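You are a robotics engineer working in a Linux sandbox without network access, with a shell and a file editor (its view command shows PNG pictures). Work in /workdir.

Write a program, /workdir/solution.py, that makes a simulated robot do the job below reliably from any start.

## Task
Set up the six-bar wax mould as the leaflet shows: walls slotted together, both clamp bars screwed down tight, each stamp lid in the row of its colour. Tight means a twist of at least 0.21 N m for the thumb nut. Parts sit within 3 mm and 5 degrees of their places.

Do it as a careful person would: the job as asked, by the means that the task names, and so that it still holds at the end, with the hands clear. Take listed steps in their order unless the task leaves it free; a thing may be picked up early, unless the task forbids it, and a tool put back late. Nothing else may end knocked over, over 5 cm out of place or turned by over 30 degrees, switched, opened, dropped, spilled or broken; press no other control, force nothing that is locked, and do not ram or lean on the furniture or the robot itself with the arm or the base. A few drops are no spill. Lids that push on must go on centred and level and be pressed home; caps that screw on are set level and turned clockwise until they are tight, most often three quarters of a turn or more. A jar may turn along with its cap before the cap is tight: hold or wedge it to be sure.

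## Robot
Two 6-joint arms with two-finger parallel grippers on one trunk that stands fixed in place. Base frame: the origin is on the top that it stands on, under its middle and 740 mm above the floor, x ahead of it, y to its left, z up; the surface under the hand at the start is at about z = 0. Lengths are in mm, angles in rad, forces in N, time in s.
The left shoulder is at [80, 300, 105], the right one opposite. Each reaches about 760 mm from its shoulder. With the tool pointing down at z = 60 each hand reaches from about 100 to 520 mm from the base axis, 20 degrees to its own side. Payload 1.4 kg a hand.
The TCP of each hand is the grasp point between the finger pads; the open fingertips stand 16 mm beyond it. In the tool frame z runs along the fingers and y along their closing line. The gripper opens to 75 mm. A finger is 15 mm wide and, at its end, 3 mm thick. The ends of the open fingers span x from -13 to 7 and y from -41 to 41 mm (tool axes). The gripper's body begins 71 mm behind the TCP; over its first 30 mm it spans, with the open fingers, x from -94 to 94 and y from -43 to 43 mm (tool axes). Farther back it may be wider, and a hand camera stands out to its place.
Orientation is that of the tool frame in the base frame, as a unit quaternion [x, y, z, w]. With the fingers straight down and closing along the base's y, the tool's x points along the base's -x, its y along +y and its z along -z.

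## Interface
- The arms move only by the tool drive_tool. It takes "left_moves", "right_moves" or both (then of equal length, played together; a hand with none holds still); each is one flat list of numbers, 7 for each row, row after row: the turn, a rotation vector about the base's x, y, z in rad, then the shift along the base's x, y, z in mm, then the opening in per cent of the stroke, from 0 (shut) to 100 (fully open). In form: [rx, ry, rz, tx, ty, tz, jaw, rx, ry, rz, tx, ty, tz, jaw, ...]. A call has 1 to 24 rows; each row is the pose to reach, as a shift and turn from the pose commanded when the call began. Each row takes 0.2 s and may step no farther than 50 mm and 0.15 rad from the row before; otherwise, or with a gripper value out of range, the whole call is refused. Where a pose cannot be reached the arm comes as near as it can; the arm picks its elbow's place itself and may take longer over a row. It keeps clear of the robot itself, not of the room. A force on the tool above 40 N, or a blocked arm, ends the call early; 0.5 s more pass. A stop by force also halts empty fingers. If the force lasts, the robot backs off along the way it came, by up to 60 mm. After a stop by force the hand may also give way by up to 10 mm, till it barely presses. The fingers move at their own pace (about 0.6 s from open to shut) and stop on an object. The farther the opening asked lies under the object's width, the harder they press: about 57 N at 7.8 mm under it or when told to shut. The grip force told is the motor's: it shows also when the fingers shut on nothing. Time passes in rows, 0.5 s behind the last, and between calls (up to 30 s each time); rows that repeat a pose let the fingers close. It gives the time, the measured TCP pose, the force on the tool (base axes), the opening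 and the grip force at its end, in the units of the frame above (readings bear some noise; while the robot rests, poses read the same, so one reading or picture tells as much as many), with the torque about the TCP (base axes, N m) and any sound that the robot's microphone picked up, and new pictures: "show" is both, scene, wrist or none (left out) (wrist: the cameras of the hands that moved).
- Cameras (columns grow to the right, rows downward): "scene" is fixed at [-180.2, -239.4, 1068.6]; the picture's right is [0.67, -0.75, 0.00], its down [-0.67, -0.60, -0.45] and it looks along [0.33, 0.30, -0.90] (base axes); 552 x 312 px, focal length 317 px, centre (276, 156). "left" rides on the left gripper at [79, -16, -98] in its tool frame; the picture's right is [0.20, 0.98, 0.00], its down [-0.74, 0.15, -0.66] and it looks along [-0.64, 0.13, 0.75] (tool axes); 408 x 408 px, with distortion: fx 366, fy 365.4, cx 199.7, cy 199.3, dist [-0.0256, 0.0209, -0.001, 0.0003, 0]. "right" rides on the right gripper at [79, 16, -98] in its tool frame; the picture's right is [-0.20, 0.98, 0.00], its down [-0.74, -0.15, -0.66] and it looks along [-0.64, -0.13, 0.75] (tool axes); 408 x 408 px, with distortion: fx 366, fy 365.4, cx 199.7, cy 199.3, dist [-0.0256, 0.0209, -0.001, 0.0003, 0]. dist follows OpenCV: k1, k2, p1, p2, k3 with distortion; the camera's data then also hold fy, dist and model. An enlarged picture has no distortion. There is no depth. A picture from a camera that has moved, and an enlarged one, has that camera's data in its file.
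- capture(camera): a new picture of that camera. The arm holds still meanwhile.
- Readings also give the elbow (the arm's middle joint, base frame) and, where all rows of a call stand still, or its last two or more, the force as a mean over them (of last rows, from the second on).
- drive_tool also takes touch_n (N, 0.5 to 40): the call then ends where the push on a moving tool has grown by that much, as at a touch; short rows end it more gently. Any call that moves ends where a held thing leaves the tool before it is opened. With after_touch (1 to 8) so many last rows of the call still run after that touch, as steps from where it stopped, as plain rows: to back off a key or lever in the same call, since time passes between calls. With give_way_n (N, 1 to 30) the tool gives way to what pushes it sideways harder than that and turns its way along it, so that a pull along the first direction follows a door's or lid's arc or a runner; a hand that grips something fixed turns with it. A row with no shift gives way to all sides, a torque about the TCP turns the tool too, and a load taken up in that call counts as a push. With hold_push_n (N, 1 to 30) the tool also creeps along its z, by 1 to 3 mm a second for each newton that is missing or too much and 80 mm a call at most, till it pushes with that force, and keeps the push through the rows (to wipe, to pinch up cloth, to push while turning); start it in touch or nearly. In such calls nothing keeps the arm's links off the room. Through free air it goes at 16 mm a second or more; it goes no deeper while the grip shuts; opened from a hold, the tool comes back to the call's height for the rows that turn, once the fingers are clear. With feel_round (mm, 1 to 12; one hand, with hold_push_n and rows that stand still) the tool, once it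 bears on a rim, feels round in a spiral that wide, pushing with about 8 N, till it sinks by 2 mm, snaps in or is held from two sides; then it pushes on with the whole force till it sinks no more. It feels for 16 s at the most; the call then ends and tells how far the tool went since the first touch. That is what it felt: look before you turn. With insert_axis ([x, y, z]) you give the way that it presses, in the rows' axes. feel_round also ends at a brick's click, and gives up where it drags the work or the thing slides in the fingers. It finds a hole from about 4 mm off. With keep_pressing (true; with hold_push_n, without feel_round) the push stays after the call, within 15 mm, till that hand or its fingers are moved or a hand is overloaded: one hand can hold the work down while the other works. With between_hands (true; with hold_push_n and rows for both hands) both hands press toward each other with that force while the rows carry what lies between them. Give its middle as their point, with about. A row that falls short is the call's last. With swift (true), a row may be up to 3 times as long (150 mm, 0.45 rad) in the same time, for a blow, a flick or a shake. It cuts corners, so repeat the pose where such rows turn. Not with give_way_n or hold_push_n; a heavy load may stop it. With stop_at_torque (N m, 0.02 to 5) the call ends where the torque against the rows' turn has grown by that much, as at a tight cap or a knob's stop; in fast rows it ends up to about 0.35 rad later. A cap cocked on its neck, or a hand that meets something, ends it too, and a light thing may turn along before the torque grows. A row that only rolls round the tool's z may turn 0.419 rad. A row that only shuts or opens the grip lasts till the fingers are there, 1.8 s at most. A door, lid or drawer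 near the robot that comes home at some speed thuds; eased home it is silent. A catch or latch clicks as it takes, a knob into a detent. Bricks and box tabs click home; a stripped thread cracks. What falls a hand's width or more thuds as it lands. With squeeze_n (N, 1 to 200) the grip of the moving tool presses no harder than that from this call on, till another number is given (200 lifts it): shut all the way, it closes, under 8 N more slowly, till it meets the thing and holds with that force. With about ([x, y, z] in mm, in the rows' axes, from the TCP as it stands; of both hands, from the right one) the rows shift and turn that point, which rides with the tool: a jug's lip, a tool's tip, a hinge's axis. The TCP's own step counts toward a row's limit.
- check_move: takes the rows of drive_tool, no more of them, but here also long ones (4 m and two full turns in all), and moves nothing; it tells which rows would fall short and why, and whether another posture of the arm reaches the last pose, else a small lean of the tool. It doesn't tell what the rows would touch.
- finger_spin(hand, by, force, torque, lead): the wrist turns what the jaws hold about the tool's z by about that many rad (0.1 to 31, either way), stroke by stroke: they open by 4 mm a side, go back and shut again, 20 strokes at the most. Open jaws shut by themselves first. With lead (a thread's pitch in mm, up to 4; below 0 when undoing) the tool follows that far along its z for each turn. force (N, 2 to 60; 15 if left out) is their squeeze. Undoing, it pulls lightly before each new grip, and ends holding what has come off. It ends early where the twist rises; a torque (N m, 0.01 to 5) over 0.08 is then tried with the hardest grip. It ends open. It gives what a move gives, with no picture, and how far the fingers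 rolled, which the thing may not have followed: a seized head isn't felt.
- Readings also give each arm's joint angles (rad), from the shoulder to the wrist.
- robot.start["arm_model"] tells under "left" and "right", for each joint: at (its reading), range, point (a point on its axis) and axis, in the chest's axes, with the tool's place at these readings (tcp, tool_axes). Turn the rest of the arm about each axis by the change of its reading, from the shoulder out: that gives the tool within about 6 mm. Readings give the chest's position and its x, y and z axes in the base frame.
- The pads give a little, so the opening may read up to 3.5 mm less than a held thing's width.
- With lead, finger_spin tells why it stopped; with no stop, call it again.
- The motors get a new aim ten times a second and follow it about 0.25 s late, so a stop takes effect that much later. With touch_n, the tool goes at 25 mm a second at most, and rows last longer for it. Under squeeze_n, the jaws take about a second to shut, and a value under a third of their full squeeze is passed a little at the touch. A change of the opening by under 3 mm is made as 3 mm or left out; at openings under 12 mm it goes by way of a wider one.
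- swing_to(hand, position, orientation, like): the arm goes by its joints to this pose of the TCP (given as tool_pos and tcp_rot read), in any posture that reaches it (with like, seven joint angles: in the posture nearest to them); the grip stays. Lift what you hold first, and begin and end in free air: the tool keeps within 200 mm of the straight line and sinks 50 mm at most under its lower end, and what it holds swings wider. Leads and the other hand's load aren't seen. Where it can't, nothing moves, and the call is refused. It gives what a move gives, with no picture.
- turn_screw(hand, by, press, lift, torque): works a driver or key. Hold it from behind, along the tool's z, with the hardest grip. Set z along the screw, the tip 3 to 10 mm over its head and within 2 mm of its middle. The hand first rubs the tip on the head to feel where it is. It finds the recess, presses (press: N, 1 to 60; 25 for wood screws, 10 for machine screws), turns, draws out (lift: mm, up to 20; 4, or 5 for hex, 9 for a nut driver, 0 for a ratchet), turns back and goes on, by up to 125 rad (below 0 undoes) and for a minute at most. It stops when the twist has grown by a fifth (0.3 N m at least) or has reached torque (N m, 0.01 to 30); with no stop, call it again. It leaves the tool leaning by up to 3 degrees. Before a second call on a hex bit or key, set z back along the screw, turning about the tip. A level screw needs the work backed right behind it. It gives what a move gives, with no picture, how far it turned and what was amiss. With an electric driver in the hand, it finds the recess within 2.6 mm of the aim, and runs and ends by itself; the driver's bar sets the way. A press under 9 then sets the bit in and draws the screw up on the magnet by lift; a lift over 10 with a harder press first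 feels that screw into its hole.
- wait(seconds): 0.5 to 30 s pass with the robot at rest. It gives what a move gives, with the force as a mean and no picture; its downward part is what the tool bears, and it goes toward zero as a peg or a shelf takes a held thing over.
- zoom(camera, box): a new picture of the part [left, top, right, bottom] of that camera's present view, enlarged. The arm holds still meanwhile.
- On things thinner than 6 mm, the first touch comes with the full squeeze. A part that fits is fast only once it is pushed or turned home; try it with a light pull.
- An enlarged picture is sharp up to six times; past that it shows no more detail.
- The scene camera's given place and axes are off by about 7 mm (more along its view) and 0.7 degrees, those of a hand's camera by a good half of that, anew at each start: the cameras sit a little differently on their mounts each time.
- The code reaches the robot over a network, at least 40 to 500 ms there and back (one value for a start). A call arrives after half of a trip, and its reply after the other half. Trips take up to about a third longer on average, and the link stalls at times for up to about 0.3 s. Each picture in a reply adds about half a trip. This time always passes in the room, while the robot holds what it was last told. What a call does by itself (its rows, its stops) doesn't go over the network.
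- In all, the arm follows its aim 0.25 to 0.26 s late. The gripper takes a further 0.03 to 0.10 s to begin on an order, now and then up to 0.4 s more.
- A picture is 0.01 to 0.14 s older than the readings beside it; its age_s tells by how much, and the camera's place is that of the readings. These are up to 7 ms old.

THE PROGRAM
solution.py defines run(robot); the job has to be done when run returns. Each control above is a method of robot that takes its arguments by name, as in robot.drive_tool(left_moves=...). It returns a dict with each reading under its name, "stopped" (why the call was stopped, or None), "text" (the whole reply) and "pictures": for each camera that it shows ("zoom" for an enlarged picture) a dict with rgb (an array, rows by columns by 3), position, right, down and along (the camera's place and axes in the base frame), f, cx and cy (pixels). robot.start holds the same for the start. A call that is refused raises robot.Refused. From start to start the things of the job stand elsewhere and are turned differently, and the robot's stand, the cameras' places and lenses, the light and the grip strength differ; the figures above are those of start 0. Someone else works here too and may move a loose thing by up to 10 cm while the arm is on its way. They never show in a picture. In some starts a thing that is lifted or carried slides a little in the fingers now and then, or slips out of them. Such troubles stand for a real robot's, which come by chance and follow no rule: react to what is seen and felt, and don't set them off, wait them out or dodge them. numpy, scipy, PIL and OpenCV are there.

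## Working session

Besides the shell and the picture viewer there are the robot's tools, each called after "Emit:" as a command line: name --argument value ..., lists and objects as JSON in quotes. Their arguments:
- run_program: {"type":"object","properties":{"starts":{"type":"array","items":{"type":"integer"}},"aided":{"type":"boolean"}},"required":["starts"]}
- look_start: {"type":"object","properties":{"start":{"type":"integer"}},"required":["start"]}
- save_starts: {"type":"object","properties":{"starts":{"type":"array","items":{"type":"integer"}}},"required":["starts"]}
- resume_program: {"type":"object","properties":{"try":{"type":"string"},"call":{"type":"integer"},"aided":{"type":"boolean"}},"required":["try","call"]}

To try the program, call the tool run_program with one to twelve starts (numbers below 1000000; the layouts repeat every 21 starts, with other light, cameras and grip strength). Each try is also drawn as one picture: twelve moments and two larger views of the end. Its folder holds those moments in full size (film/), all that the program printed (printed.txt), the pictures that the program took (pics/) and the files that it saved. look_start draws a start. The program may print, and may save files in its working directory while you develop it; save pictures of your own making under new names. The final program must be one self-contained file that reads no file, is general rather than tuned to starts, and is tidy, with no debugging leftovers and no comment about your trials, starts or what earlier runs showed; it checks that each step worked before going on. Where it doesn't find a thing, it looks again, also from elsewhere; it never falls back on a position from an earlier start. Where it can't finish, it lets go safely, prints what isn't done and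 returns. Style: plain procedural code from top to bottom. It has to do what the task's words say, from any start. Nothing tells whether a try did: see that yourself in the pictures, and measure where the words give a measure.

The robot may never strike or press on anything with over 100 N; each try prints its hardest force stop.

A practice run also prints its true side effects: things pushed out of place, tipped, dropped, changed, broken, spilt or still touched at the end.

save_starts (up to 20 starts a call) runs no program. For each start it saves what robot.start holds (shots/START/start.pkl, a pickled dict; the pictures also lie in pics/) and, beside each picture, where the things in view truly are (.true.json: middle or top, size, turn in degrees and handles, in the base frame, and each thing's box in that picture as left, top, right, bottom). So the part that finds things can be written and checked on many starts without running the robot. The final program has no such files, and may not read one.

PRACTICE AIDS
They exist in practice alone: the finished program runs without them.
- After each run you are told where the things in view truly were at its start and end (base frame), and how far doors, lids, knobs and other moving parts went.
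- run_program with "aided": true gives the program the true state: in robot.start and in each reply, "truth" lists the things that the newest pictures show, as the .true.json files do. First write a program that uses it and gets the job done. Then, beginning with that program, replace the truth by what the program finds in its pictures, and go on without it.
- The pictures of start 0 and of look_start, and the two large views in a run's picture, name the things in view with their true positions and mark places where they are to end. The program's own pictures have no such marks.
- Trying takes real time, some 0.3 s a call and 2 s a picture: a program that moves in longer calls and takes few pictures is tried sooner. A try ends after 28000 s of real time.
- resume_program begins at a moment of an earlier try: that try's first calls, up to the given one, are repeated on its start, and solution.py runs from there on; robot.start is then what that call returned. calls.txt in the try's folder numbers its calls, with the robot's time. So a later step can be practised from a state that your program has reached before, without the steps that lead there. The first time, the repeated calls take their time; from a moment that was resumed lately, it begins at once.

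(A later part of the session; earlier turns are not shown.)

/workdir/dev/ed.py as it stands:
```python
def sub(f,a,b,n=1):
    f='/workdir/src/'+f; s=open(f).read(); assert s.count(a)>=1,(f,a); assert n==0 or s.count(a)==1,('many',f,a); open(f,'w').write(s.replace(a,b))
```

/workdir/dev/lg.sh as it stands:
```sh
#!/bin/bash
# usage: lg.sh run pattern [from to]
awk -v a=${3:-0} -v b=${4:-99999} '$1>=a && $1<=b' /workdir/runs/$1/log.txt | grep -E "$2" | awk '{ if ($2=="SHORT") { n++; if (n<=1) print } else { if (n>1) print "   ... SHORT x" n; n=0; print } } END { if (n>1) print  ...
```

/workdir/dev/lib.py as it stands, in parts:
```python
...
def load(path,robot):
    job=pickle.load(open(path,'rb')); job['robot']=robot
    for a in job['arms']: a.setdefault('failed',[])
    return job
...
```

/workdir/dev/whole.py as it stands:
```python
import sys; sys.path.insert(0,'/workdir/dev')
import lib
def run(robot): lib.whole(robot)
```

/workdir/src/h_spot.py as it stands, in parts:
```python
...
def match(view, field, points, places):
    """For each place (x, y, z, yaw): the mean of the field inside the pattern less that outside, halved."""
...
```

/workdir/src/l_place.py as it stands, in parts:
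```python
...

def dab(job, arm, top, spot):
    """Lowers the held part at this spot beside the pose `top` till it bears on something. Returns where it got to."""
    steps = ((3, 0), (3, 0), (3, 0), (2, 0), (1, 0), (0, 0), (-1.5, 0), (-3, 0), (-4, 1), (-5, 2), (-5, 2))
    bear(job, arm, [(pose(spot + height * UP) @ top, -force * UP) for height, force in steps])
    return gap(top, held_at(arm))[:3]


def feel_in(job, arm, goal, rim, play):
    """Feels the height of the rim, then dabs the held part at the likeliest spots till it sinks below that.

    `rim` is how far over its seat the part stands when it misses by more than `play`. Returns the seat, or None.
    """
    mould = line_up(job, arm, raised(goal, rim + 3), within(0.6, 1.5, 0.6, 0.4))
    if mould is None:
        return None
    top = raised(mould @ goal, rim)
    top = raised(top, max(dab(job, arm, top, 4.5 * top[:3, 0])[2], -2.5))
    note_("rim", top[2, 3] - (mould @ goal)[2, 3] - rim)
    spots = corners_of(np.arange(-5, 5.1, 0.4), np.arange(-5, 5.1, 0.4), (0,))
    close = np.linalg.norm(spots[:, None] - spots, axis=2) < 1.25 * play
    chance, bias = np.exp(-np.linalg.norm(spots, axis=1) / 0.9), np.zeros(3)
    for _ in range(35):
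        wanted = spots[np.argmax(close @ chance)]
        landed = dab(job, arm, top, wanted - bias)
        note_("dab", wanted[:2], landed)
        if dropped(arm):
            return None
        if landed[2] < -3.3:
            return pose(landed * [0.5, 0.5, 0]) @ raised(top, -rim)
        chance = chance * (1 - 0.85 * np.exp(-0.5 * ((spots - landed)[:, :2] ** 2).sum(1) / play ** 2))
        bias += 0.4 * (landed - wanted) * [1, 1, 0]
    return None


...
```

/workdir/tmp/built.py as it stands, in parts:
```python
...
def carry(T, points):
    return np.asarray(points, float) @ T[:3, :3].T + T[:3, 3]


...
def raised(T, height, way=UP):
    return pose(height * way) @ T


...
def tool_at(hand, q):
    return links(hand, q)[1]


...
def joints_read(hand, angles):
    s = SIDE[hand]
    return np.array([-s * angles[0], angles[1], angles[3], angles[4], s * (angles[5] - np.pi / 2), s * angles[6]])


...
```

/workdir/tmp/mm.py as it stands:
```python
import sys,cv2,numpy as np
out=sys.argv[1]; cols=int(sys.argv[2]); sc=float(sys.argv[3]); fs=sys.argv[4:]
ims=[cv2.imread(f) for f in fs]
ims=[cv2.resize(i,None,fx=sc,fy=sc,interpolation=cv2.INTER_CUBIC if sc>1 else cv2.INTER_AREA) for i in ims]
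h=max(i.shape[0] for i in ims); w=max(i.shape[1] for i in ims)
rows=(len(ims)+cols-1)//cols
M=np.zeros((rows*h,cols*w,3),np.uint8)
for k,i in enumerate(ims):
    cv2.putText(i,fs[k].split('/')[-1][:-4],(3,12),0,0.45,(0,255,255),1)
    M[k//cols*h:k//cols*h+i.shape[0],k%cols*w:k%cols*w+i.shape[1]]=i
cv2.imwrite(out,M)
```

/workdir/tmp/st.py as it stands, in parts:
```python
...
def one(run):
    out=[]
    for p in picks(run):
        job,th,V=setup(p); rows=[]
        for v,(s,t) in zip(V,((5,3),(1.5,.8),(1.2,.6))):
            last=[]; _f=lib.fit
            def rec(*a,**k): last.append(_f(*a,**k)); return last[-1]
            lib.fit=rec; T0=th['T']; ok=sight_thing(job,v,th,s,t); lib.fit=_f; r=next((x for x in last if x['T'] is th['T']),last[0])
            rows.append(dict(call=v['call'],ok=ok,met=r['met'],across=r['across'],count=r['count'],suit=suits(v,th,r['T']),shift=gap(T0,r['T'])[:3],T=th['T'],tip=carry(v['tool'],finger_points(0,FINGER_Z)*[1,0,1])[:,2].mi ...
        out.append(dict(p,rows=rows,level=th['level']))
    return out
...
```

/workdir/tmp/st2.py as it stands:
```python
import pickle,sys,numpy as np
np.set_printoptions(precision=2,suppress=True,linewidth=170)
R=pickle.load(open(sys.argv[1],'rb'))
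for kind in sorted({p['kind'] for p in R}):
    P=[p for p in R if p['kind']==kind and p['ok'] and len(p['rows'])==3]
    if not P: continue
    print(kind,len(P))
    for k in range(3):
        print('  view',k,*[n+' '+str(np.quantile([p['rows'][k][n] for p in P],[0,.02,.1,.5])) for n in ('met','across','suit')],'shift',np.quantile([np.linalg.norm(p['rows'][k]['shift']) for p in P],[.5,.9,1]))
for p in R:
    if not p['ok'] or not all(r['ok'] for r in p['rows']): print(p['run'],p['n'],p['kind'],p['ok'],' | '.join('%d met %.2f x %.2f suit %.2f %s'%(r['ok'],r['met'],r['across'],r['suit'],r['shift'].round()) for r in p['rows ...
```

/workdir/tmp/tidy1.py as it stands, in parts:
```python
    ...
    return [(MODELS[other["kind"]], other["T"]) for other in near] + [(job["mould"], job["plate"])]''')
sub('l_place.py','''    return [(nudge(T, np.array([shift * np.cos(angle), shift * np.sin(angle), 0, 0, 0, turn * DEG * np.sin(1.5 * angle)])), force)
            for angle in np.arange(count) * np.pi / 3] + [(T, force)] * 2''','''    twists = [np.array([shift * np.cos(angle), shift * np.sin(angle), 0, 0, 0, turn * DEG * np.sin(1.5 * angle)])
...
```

```bash
cd /workdir && cat > tmp/dabs.py <<'E'
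import re,glob,sys,numpy as np
np.set_printoptions(precision=1,suppress=True,linewidth=170)
E=[]
for p in sys.argv[1:]:
  for f in sorted(glob.glob(f'runs/{p}*/log.txt')):
    kind=None
    for l in open(f):
        m=re.match(r'(\d+) +MOVE (\w+).* (left|right) spot',l)
        if m: kind=m[2]; hand=m[3]
        m=re.match(r'(\d+) +rim (\S+)',l)
        if m: E.append(dict(run=f.split('/')[1],n=int(m[1]),kind=kind,hand=hand,rim=float(m[2]),d=[],w=[]))
        m=re.match(r'(\d+) +dab \[(.*?)\] \[(.*?)\]',l)
        if m: E[-1]['d'].append(np.array(m[3].split(),float)); E[-1]['w'].append(np.array(m[2].split(),float))
if __name__=='__main__':
  for k in ('bar','nut','lid'):
    S=[e for e in E if e['kind']==k and e['d']]
    print(k,len(S),'rim',np.quantile([e['rim'] for e in S],[0,.05,.25,.5,.75,.95,1]),'clipped',sum(e['rim']<-2.45 for e in S),'dabs',np.quantile([len(e['d']) for e in S],[.5,.75,.9,.95,1]))
    print('   hole z (rim+last)',np.quantile([e['rim']+e['d'][-1][2] for e in S if e['d'][-1][2]<-3.3],[0,.05,.25,.5,.75,.95,1]))
    print('   miss z (rim+landed)',np.quantile([e['rim']+d[2] for e in S for d in e['d'][:-1]] or [0],[0,.05,.25,.5,.75,.95,1]))
    print('   clipped: first landed z',np.sort([e['d'][0][2] for e in S if e['rim']<-2.45]))
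    print('   hole xy',np.quantile([np.linalg.norm(e['d'][-1][:2]) for e in S],[.5,.75,.9,.95,1]))
  for e in E:
    if len(e['d'])>12: print(e['run'],e['n'],e['kind'],e['hand'],e['rim'],len(e['d']),e['d'][-1],'z',np.median([d[2] for d in e['d']]).round(1))
E
python3 tmp/dabs.py 056 064 067 068
```

```text
bar 74 rim [-2.5 -2.5 -2.5 -0.3  0.7  2.3  3. ] clipped 20 dabs [ 1.   2.   5.  18.7 35. ]
   hole z (rim+last) [-15.1 -13.3 -10.5  -8.9  -6.4  -4.4  -3.7]
   miss z (rim+landed) [-4.8 -2.5 -1.9 -1.3 -0.   1.6  3.4]
   clipped: first landed z [-11.4 -10.3 -10.1  -9.5  -9.1  -8.5  -8.3  -8.1  -8.   -8.   -7.4  -7.2  -6.6  -6.4  -5.4  -4.   -1.9   0.5   1.3   1.4]
   hole xy [1.7 2.4 2.9 3.5 5. ]
nut 72 rim [-2.5 -2.5 -0.   0.7  1.3  2.3  3.6] clipped 8 dabs [ 2.   6.  11.  15.5 35. ]
   hole z (rim+last) [-8.6 -7.5 -6.7 -6.2 -5.5 -3.4 -2.5]
   miss z (rim+landed) [-4.7 -4.1 -0.2  0.7  1.5  3.9  4.2]
   clipped: first landed z [-4.1 -3.9 -3.7 -3.7 -3.6 -3.5 -3.4 -1.5]
   hole xy [1.9 2.9 3.9 4.2 5.5]
lid 238 rim [-2.5 -2.5 -2.5 -1.6 -1.  -0.1  1.2] clipped 60 dabs [ 1.  2.  3.  4. 35.]
   hole z (rim+last) [-9.6 -8.4 -7.6 -7.  -6.4 -5.7 -3. ]
   miss z (rim+landed) [-5.8 -5.  -3.5 -2.3 -1.6 -0.9  0.4]
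   clipped: first landed z [-7.1 -6.5 -6.5 -6.2 -6.1 -6.  -5.8 -5.8 -5.8 -5.8 -5.7 -5.7 -5.5 -5.4 -5.3 -5.2 -5.2 -5.2 -5.1 -5.1 -5.  -5.  -4.8 -4.7 -4.6 -4.6 -4.6 -4.5 -4.4 -4.3 -4.2 -4.1 -4.1
 -4.1 -4.1 -4.  -3.9 -3.9 -3.8 -3.7 -3.7 -3.7 -3.5 -3.5 -3.4 -3.3 -3.3 -2.8 -2.8 -2.7 -2.6 -1.1 -1.  -0.9 -0.8 -0.6 -0.4  0.   0.2  0.6]
   hole xy [0.9 1.4 1.8 2.1 3.5]
056_start117 485 bar right -1.1 17 [-2.   2.1 -6.4] z -0.5
056_start120 502 nut left 0.7 15 [-1.7 -2.9 -4.5] z -1.0
056_start120 1014 lid left -2.5 35 [ 0.1 -0.5 -3.1] z -2.0
056_start125 536 nut left 1.1 15 [-3.5 -2.  -4.4] z -0.5
067_start234 666 nut left 2.6 16 [-1.7 -3.8 -8. ] z -1.1
067_start238 444 bar right -2.5 26 [-2.2  2.8 -6.3] z 0.6
067_start281 728 nut left 1.6 24 [-3.4 -3.3 -7.2] z -0.2
067_start287 459 bar right -1.5 22 [-3.   2.5 -7.5] z -0.5
068_start303 525 bar left -1.6 35 [ 3.8 -1.6  0.1] z -0.3
068_start311 737 nut right -2.5 35 [-3.1 -3.1 -0.4] z -1.5
068_start311 781 nut right 3.6 26 [ 0.2 -3.4 -7. ] z 0.3
068_start316 576 bar left 0.3 35 [ 4. -3. -0.] z -0.2
068_start316 1528 lid right -0.7 18 [ 3.2 -1.4 -6.3] z -1.0
```

```bash
cd /workdir && python3 tmp/mm.py tmp/a.png 3 1.0 runs/068_start311/fits/0735_597_nut.jpg runs/068_start311/fits/0735_598_mould.jpg runs/068_start311/fits/0779_602_mould.jpg; grep -n "STUD_TOP\|NUT_SEAT\|BAR_SEAT\|WALL_TOP\|LID_SEAT" src/c_models.py | head
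```

```text
77:PLATE_TOP, GROOVE_FLOOR, WALL_TOP, STUD_TOP = 16.0, 10.0, 44.0, 64.0
78:BAR_SEAT, NUT_SEAT, LID_SEAT = 38.0, 50.0, 38.0
94:    pieces += [peg(3.8, PLATE_TOP, STUD_TOP - 0.5, x, 0, (False, True)) for x in STUDS]
```

View /workdir/tmp/a.png

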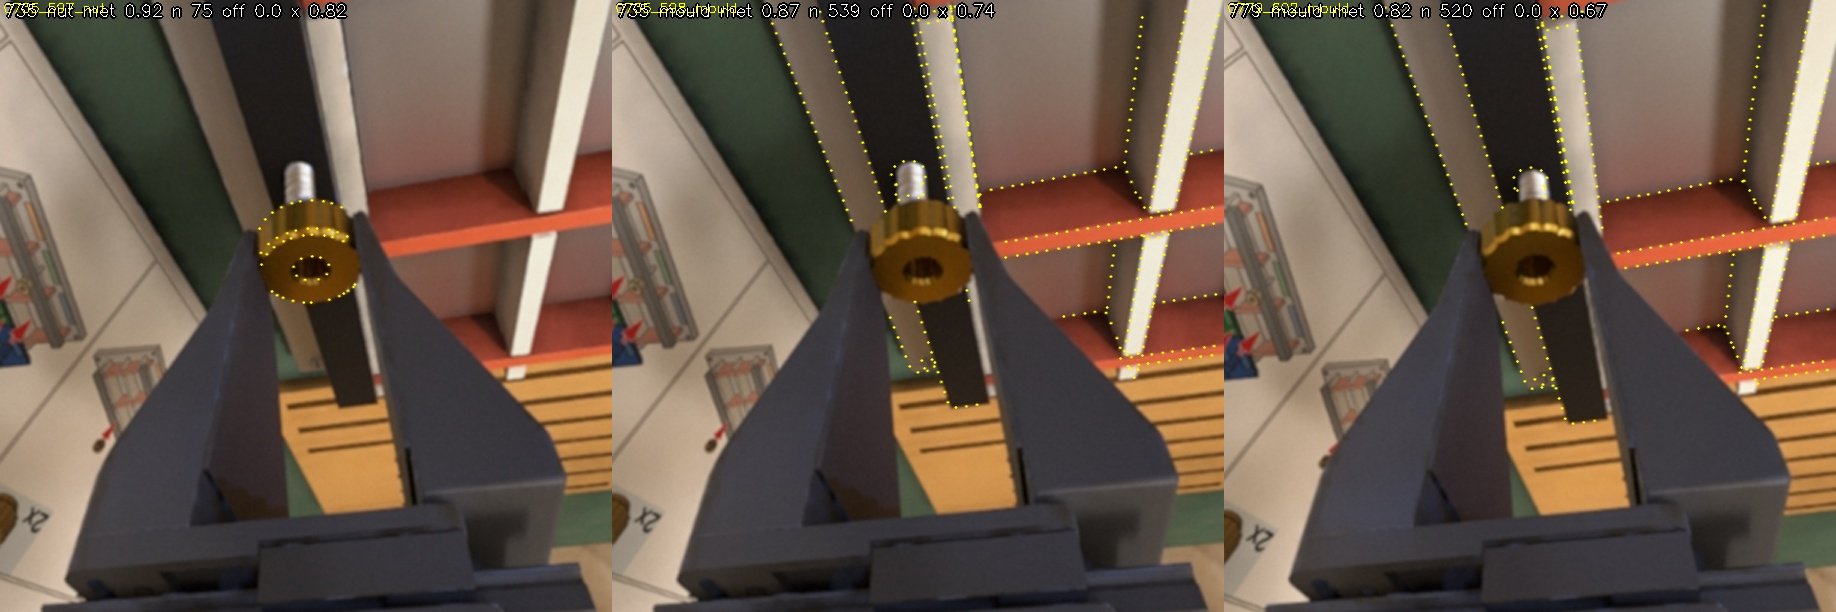

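```bash
cd /workdir && cat > tmp/dabs2.py <<'E'
import sys,json; sys.path.insert(0,'dev'); sys.path.insert(0,'tmp')
from lib import *
from dabs import E
import re
TR={}
for e in E:
    if e['run'] not in TR:
        TR[e['run']]={int(m[1]):json.loads(m[2]) for m in (re.match(r'(\d+) rows.* q (\[.*\]) jaw',l) for l in open(f"runs/{e['run']}/trace.txt"))}
    T=tool_at(e['hand'],joints_read(e['hand'],TR[e['run']][e['n']]))
    cam=carry(T,(79,-16*SIDE[e['hand']],-98)); s=carry(T,(0,0,15))-cam; e['s']=s/-s[2]
for k in ('nut','bar','lid'):
    S=[e for e in E if e['kind']==k and e['d'] and e['d'][-1][2]<-3.3 and e['rim']>-2.45]
    h=np.array([e['s'][:2]/np.linalg.norm(e['s'][:2]) for e in S]); xy=np.array([e['d'][-1][:2] for e in S]); rim=np.array([e['rim'] for e in S]); slope=np.array([np.linalg.norm(e['s'][:2]) for e in S])
    al=(h*xy).sum(1); ac=h[:,0]*xy[:,1]-h[:,1]*xy[:,0]
    print(k,len(S),'along mean %.2f sd %.2f across mean %.2f sd %.2f'%(al.mean(),al.std(),ac.mean(),ac.std()),'corr',np.corrcoef(rim*slope,al)[0,1].round(2),'fit',np.polyfit(rim*slope,al,1).round(2),'slope',slope.mean().round(2))
    for i in np.argsort([-len(e['d']) for e in S])[:9]: print('   ',S[i]['run'],S[i]['n'],S[i]['hand'],'n',len(S[i]['d']),'rim',rim[i],'along %.1f across %.1f slope %.2f'%(al[i],ac[i],slope[i]))
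E
python3 tmp/dabs2.py 050 056 064 067 068
```

```text
nut 84 along mean -1.72 sd 1.58 across mean -0.19 sd 1.06 corr -0.51 fit [-0.5 -1.2] slope 1.46
    068_start311 781 right n 26 rim 3.6 along -3.3 across -0.7 slope 0.96
    067_start281 728 left n 24 rim 1.6 along -4.3 across -1.9 slope 3.55
    050_start114 601 left n 21 rim 0.2 along -3.0 across -1.8 slope 2.26
    050_start105 741 left n 19 rim 1.1 along -6.7 across -0.7 slope 5.69
    067_start234 666 left n 16 rim 2.6 along -4.1 across -0.7 slope 1.35
    056_start120 502 left n 15 rim 0.7 along -3.3 across 0.3 slope 1.02
    056_start125 536 left n 15 rim 1.1 along -3.7 across -1.6 slope 2.20
    067_start287 569 right n 12 rim 0.7 along -3.2 across -2.2 slope 2.04
    067_start281 580 left n 11 rim 0.3 along -2.9 across -0.1 slope 1.74
bar 72 along mean -0.28 sd 1.40 across mean 0.63 sd 1.35 corr -0.57 fit [-0.6 -0.2] slope 1.02
    050_start109 479 right n 29 rim -1.2 along 3.2 across 3.6 slope 2.21
    050_start112 474 right n 25 rim -2.0 along 3.0 across 3.2 slope 2.26
    067_start287 459 right n 22 rim -1.5 along 2.0 across 3.3 slope 2.01
    056_start117 485 right n 17 rim -1.1 along 1.8 across 2.3 slope 1.94
    050_start110 646 left n 13 rim -1.6 along 2.0 across -1.1 slope 1.96
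    050_start113 448 left n 8 rim -0.7 along -2.7 across 1.2 slope 0.62
    050_start111 534 right n 7 rim 0.5 along -3.7 across -1.9 slope 2.77
    056_start120 418 left n 6 rim -0.2 along -1.0 across 2.4 slope 0.58
    056_start124 530 left n 5 rim 1.6 along 1.6 across -1.1 slope 0.27
lid 232 along mean 0.07 sd 0.89 across mean -0.01 sd 0.94 corr 0.06 fit [0.  0.1] slope 1.42
    050_start106 1691 right n 24 rim 5.9 along 1.6 across -3.1 slope 1.78
    068_start316 1528 right n 18 rim -0.7 along 1.6 across -3.0 slope 2.07
    050_start107 1132 right n 14 rim 0.1 along -2.8 across -0.3 slope 1.98
    050_start113 1056 left n 7 rim -1.9 along 0.9 across -0.4 slope 0.35
    056_start119 1380 left n 7 rim -2.2 along 1.4 across 1.9 slope 1.06
    067_start252 865 left n 6 rim -2.3 along 1.5 across -0.7 slope 0.71
    056_start122 1058 right n 5 rim -1.1 along -1.1 across -2.0 slope 0.42
    056_start125 1231 right n 5 rim -0.3 along 0.8 across 1.0 slope 1.54
    068_start270 1209 left n 5 rim -1.4 along -1.2 across -0.2 slope 0.95
```

```bash
cd /workdir && sed -n 70,177p src/c_models.py
```

```text
def peg(radius, low, high, x=0.0, y=0.0, rims=(True, True)):
    body = [(*point, z) for point in circle(radius, x, y, 10) for z in (low, high)]
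    return join([prism(circle(radius, x, y), low, high, True, rims), solid(body)])


PLATE_TOP, GROOVE_FLOOR, WALL_TOP, STUD_TOP = 16.0, 10.0, 44.0, 64.0
BAR_SEAT, NUT_SEAT, LID_SEAT = 38.0, 50.0, 38.0
GROOVES, NOTCHES, STUDS = (-63.0, 0.0, 63.0), (-135.0, -45.0, 45.0, 135.0), (-78.0, 78.0)
ROWS, LABEL_X = (-90.0, 0.0, 90.0), -100.3


def plate_model():
    half_x, half_y, slot_x, slot_y = 109.5, 164.7, 4.4, 151.4
    pieces = [prism(oblong(half_x, half_y), 0, PLATE_TOP)]
    for x in GROOVES:
        slot = oblong(slot_x, slot_y, x)
        pieces += [prism(slot[::-1], GROOVE_FLOOR, PLATE_TOP, rims=(False, True), sides=False),
                   drawn(slot, GROOVE_FLOOR)]
    banks = [-half_x] + [x + side for x in GROOVES for side in (-slot_x, slot_x)] + [half_x]
    pieces += [block(banks[k:k + 2], (-half_y, half_y), (0, PLATE_TOP)) for k in (0, 2, 4, 6)]
    pieces += [block((-half_x, half_x), (s * slot_y, s * half_y), (0, PLATE_TOP)) for s in (-1, 1)]
    pieces += [drawn(oblong(7.6, 34.9, LABEL_X, y), PLATE_TOP) for y in ROWS]
    pieces += [peg(3.8, PLATE_TOP, STUD_TOP - 0.5, x, 0, (False, True)) for x in STUDS]
    pieces += [peg(4.8, PLATE_TOP, PLATE_TOP + 1.5, x, y, (False, True)) for x, y in oblong(99, 155)]
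    return join(pieces)


def notched(notches):
    """Corners of a wall's notches as (place along the wall, depth)."""
    return [(x + side, depth) for x in notches
            for side, depth in ((-6.4, 0), (-4.4, 2.5), (-4.4, 14.5), (4.4, 14.5), (4.4, 2.5), (6.4, 0))]


def wall_model(outline, blocks):
    edges = placed(prism(outline, -4, 4), pose(turn=(np.pi / 2, 0, 0)))
    return join([edges] + [block(xs, (-4, 4), zs) for xs, zs in blocks])


def long_wall_model():
    outline = [(-151, 0), (151, 0), (151, 34)] + [(x, 34 - d) for x, d in notched(NOTCHES)[::-1]] + [(-151, 34)]
    teeth = [-151] + [x + side for x in NOTCHES for side in (-4.4, 4.4)] + [151]
    model = wall_model(outline, [((-151, 151), (0, 19.5))])
    tops = [np.vstack([corners_of((a, b), (-4, 4), (19, 31.5)), corners_of((a + 2, b - 2), (-4, 4), (34,))])
            for a, b in zip(teeth[::2], teeth[1::2])]
    return join([model] + [solid(top) for top in tops])


def short_wall_model():
    outline = [(-89, 0)] + notched(GROOVES) + [(89, 0)]
    outline += [(89, 22), (67.4, 22), (67.4, 28), (-67.4, 28), (-67.4, 22), (-89, 22)]
    teeth = [-89] + [x + side for x in GROOVES for side in (-4.4, 4.4)] + [89]
    model = wall_model(outline, [((-89, 89), (14.5, 22)), ((-67.4, 67.4), (21, 28))])
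    feet = [np.vstack([corners_of((a, b), (-4, 4), (2.5, 15)), corners_of((a + 2, b - 2), (-4, 4), (0,))])
            for a, b in zip(teeth[::2], teeth[1::2])]
    return join([model] + [solid(foot) for foot in feet])


def bar_model():
    """Only its outline shows, and a side that is seen at a grazing angle mirrors the background."""
    edges = prism(oblong(147, 9.95), 0, 12)
    edges["round"][:] = True
    edges["faces"][..., 2] -= 0.22 * np.linalg.norm(edges["faces"][..., :2], axis=2)
    return join([edges, drawn(circle(5.0), 12), block((-147, 147), (-10, 10), (0, 12))])


def nut_model():
    head = prism(circle(13.6), 6.2, 16, True)
    chamfer = head["faces"][:, 1, 2] > 0.5
    outward = head["faces"][chamfer, 0]
    head["faces"][chamfer, 1] = outward / np.linalg.norm(outward, axis=1, keepdims=True) + UP
    body = solid([(*point, z) for point in circle(13.6, count=10) for z in (5, 16)])
    return join([head, body, drawn(circle(12.6), 17), drawn(circle(4.5), 16.2)])


def lid_model():
    return join([prism(oblong(43.5, 30), 6, 10), block((-43.5, 43.5), (-30, 30), (6, 10)), peg(9, 10, 31.5)])


MODELS = {"plate": plate_model(), "long wall": long_wall_model(), "short wall": short_wall_model(),
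          "bar": bar_model(), "nut": nut_model(), "lid": lid_model()}
WALLS = ("long wall", "short wall")

# A part that has fallen over counts as a kind of its own; this gives the part, and its pose in that kind's frame.
FALLEN = {"flat long wall": ("long wall", pose((0, -17, 4), (-np.pi / 2, 0, 0))),
          "flat short wall": ("short wall", pose((0, -14, 4), (-np.pi / 2, 0, 0))),
          "upturned nut": ("nut", pose((0, 0, 17), (np.pi, 0, 0))),
          "rolled nut": ("nut", pose((-11.6, 0, 13.6), (0, np.pi / 2, 0)))}
COLLAR = join([peg(9, 0, 6.2, rims=(True, False)), placed(drawn(circle(4.5), 0), pose(turn=(np.pi, 0, 0)))])
MODELS |= {kind: placed(join([MODELS[part]] + [COLLAR] * (part == "nut")), T) for kind, (part, T) in FALLEN.items()}

# The least turn about the upright, in degrees, after which a kind looks the same.
SYMMETRY = dict.fromkeys(MODELS, 180) | dict.fromkeys(FALLEN, 360) | {"nut": 15, "upturned nut": 15}

# The width of each kind between the pads.
WIDTHS = {"long wall": 8.0, "short wall": 8.0, "bar": 20.0, "nut": 27.0, "lid": 17.5,
          "flat long wall": 34.0, "flat short wall": 28.0, "upturned nut": 27.0, "rolled nut": 27.0}


def part_of(kind):
    return FALLEN[kind][0] if kind in FALLEN else kind


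def twins(kind, T):
    """The poses that look the same as T."""
    return [T @ flat(0, 0, 0, turn * DEG) for turn in range(0, 360, SYMMETRY[kind])]
```

```bash
cd /workdir && python3 - <<'E'
import sys; sys.path.insert(0,'dev')
from ed import sub
sub('l_place.py','''def dab(job, arm, top, spot):
    """Lowers the held part at this spot beside the pose `top` till it bears on something. Returns where it got to."""
    steps = ((3, 0), (3, 0), (3, 0), (2, 0), (1, 0), (0, 0), (-1.5, 0), (-3, 0), (-4, 1), (-5, 2), (-5, 2))
''','''def dab(job, arm, top, spot, lift=3):
    """Lowers the held part at this spot beside the pose `top` till it bears on something. Returns where it got to."""
    steps = [(lift, 0)] * 3 + [(2, 0), (1, 0), (0, 0), (-1.5, 0), (-3, 0), (-4, 1), (-5, 2), (-5, 2)]
''')
sub('l_place.py','''    top = raised(top, max(dab(job, arm, top, 4.5 * top[:3, 0])[2], -2.5))
''','''    felt = dab(job, arm, top, 4.5 * top[:3, 0])[2]
    if felt < -2.5:
        felt = max(dab(job, arm, top, -4.5 * top[:3, 0], 6)[2], -2.5)
    top = raised(top, felt)
''')
sub('l_place.py','''        bias += 0.4 * (landed - wanted) * [1, 1, 0]''','''        bias = np.clip(bias + 0.4 * (landed - wanted) * [1, 1, 0], -4, 4)''')
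E
for s in 316 319; do W=150 dev/lg.sh 068_start$s "MOVE|OUTCOME|found|BARRED|NOPATH|gripped|SHORT|way up|FORCE|rim|seen|swayed|low" 560 900 | grep -v "nut"; done; W=150 dev/lg.sh 068_start303 "rim|dab|seen" 520 600 | awk 'NR<8||NR>30'
```

```text
566   gripped 19.8
576   rim 0.3
624   rim -2.5
627   low [-0.33 -0.15  7.47] 7.9
628   swayed [2.22 0.21 4.36] 4.7
629   swayed [2.44 0.4  5.14] 5.7
637   seen 1.00 0.99 71 [ 0.19 -0.17  0.05] top 0.3
637   OUTCOME True [([479.0, 1.0, 44.0], -90.0, 0)]
735   MOVE bar [111.  39.] -> [-78.   0.]  cost 2.9 left spot -10 tilt 10 bank 0 head 278 t 631
744   OUTCOME False []
842   MOVE bar [112.  34.] -> [-78.   0.]  cost 2.9 right spot -17 tilt 10 bank 0 head 98 t 667
846   OUTCOME None []
851   found bar [211.44  49.99   0.  ] -83.1
851   MOVE bar [211.  50.] -> [-78.   0.]  cost 1.2 left spot -9 tilt 5 bank 0 head 277 t 679
866   gripped 19.8
876   rim -0.2
878   low [-1.96 -1.17  6.96] 7.5
879   swayed [-1.32  0.01  2.85] 3.2
880   swayed [-1.17  0.45  2.87] 2.9
888   seen 0.98 0.99 142 [-0.13 -0.89 -0.58] top 0.4
888   OUTCOME True [([323.0, 1.0, 44.0], 90.0, 0)]
647   MOVE bar [105. -45.] -> [-78.   0.]  cost 3.5 right spot -3 tilt 10 bank 0 head 82 t 471
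656   OUTCOME False []
754   MOVE bar [107. -45.] -> [-78.   0.]  cost 3.2 left spot -17 tilt 10 bank 0 head 262 t 514
758   OUTCOME None []
762   found bar [187.56 -46.23   0.  ] 85.2
762   MOVE bar [188. -46.] -> [-78.   0.]  cost 1.2 right spot -9 tilt 5 bank 0 head 85 t 528
777   gripped 19.7
790   rim 0.7
793   low [-0.31  0.12  2.81] 3.6
794   swayed [-3.46  1.13  1.16] 2.3
795   swayed [-3.22  0.49  0.92] 1.7
803   seen 1.00 0.98 148 [-0.08 -0.8  -0.64] top 0.2
803   OUTCOME True [([323.0, -1.0, 44.0], -90.0, 0)]
860   gripped 25.1
870   rim 0.3
525   rim -1.6
526   dab [-0.2 -0.2] [ 0.44 -0.72 -0.34]
527   dab [-0.2  0.6] [ 0.48  2.17 -0.47]
528   dab [-0.2  0.2] [-0.79  0.78 -0.79]
529   dab [0.2 0.2] [ 0.54 -0.28 -0.58]
530   dab [-1.  -0.6] [-0.64 -0.2  -0.52]
531   dab [1.4 0.6] [ 3.16  1.34 -0.56]
555   dab [-2.2  2.6] [-1.41  4.15 -0.24]
556   dab [-2.2  2.2] [-3.34  3.56 -0.72]
557   dab [-0.2 -3.4] [ 0.46 -3.37  0.29]
558   dab [0.2 1.4] [ 0.26  2.48 -0.67]
559   dab [-1.8  2.2] [-2.06  1.74 -0.68]
560   dab [ 3.4 -0.2] [ 3.82 -1.58  0.14]
570   rim -2.5
571   dab [-0.2 -0.2] [ 1.14 -1.72 -7.98]
582   seen 0.96 0.98 70 [ 0.33 -0.09  0.07] top 0.4
```

```bash
cd /workdir && cp -r src src_068 && sed -i 's/head = prism(circle(13.6), 6.2, 16, True)/head = prism(circle(13.75), 6.2, 16, True)/; s/drawn(circle(12.6), 17), drawn(circle(4.5), 16.2)/drawn(circle(12.75), 17), drawn(circle(4.5), 16.2)/' src/c_models.py && sed -i 's/        job,th,V=setup(p); rows=\[\]/        if os.environ.get("K") and p["kind"]!=os.environ["K"]: continue\n        job,th,V=setup(p); rows=[]/' tmp/st.py && K=nut python3 tmp/st.py tmp/st_nut.pkl 067 064 056 && python3 tmp/st2.py tmp/st_nut.pkl | head -4; python3 - <<'E'
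import pickle,numpy as np
for f in ('new','nut'):
    B=[p for p in pickle.load(open(f'tmp/st_{f}.pkl','rb')) if p['kind']=='nut' and p['ok'] and len(p['rows'])==3]
    print(f,len(B),[np.mean([p['rows'][k]['T'][2,3] for p in B]).round(2) for k in range(3)],[np.mean([p['rows'][k]['met'] for p in B]).round(3) for k in range(3)])
B=pickle.load(open(f'tmp/st_new.pkl','rb'))
for kind in ('lid','bar'): print(kind,[np.mean([p['rows'][k]['T'][2,3] for p in B if p['kind']==kind and p['ok'] and len(p['rows'])==3]).round(2) for k in range(3)])
E
```

```text
65
nut 52
  view 0 met [0.81 0.81 0.86 0.92] across [0.77 0.77 0.82 0.88] suit [0.68 0.7  0.89 1.  ] shift [ 2.68  4.87 10.16]
  view 1 met [0.75 0.78 0.87 0.92] across [0.71 0.76 0.8  0.88] suit [0.6  0.64 0.75 0.94] shift [1.55 2.38 4.38]
  view 2 met [0.65 0.74 0.85 0.93] across [0.63 0.72 0.83 0.89] suit [0.33 0.38 0.41 0.69] shift [1.12 1.87 2.51]
new 52 [np.float64(1.39), np.float64(2.25), np.float64(2.47)] [np.float64(0.908), np.float64(0.914), np.float64(0.916)]
nut 52 [np.float64(0.38), np.float64(1.16), np.float64(1.56)] [np.float64(0.909), np.float64(0.913), np.float64(0.914)]
lid [np.float64(0.36), np.float64(0.51), np.float64(0.65)]
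bar [np.float64(1.31), np.float64(1.56), np.float64(0.52)]
```

```bash
cd /workdir && sed -i 's/circle(13.75), 6.2/circle(13.85), 6.2/; s/drawn(circle(12.75), 17)/drawn(circle(12.85), 17)/; s/for point in circle(13.6, count=10) for z in (5, 16)/for point in circle(13.85, count=10) for z in (5, 16)/' src/c_models.py && K=nut python3 tmp/st.py tmp/st_nut.pkl 067 064 056 && python3 - <<'E'
import pickle,numpy as np
for f in ('nut',):
    B=[p for p in pickle.load(open(f'tmp/st_{f}.pkl','rb')) if p['kind']=='nut' and p['ok'] and len(p['rows'])==3]
    print(f,len(B),[np.mean([p['rows'][k]['T'][2,3] for p in B]).round(2) for k in range(3)],[np.mean([p['rows'][k]['met'] for p in B]).round(3) for k in range(3)])
E
cp dev/whole.py solution.py
```

```text
65
nut 52 [np.float64(-0.55), np.float64(0.36), np.float64(0.92)] [np.float64(0.909), np.float64(0.915), np.float64(0.915)]
```

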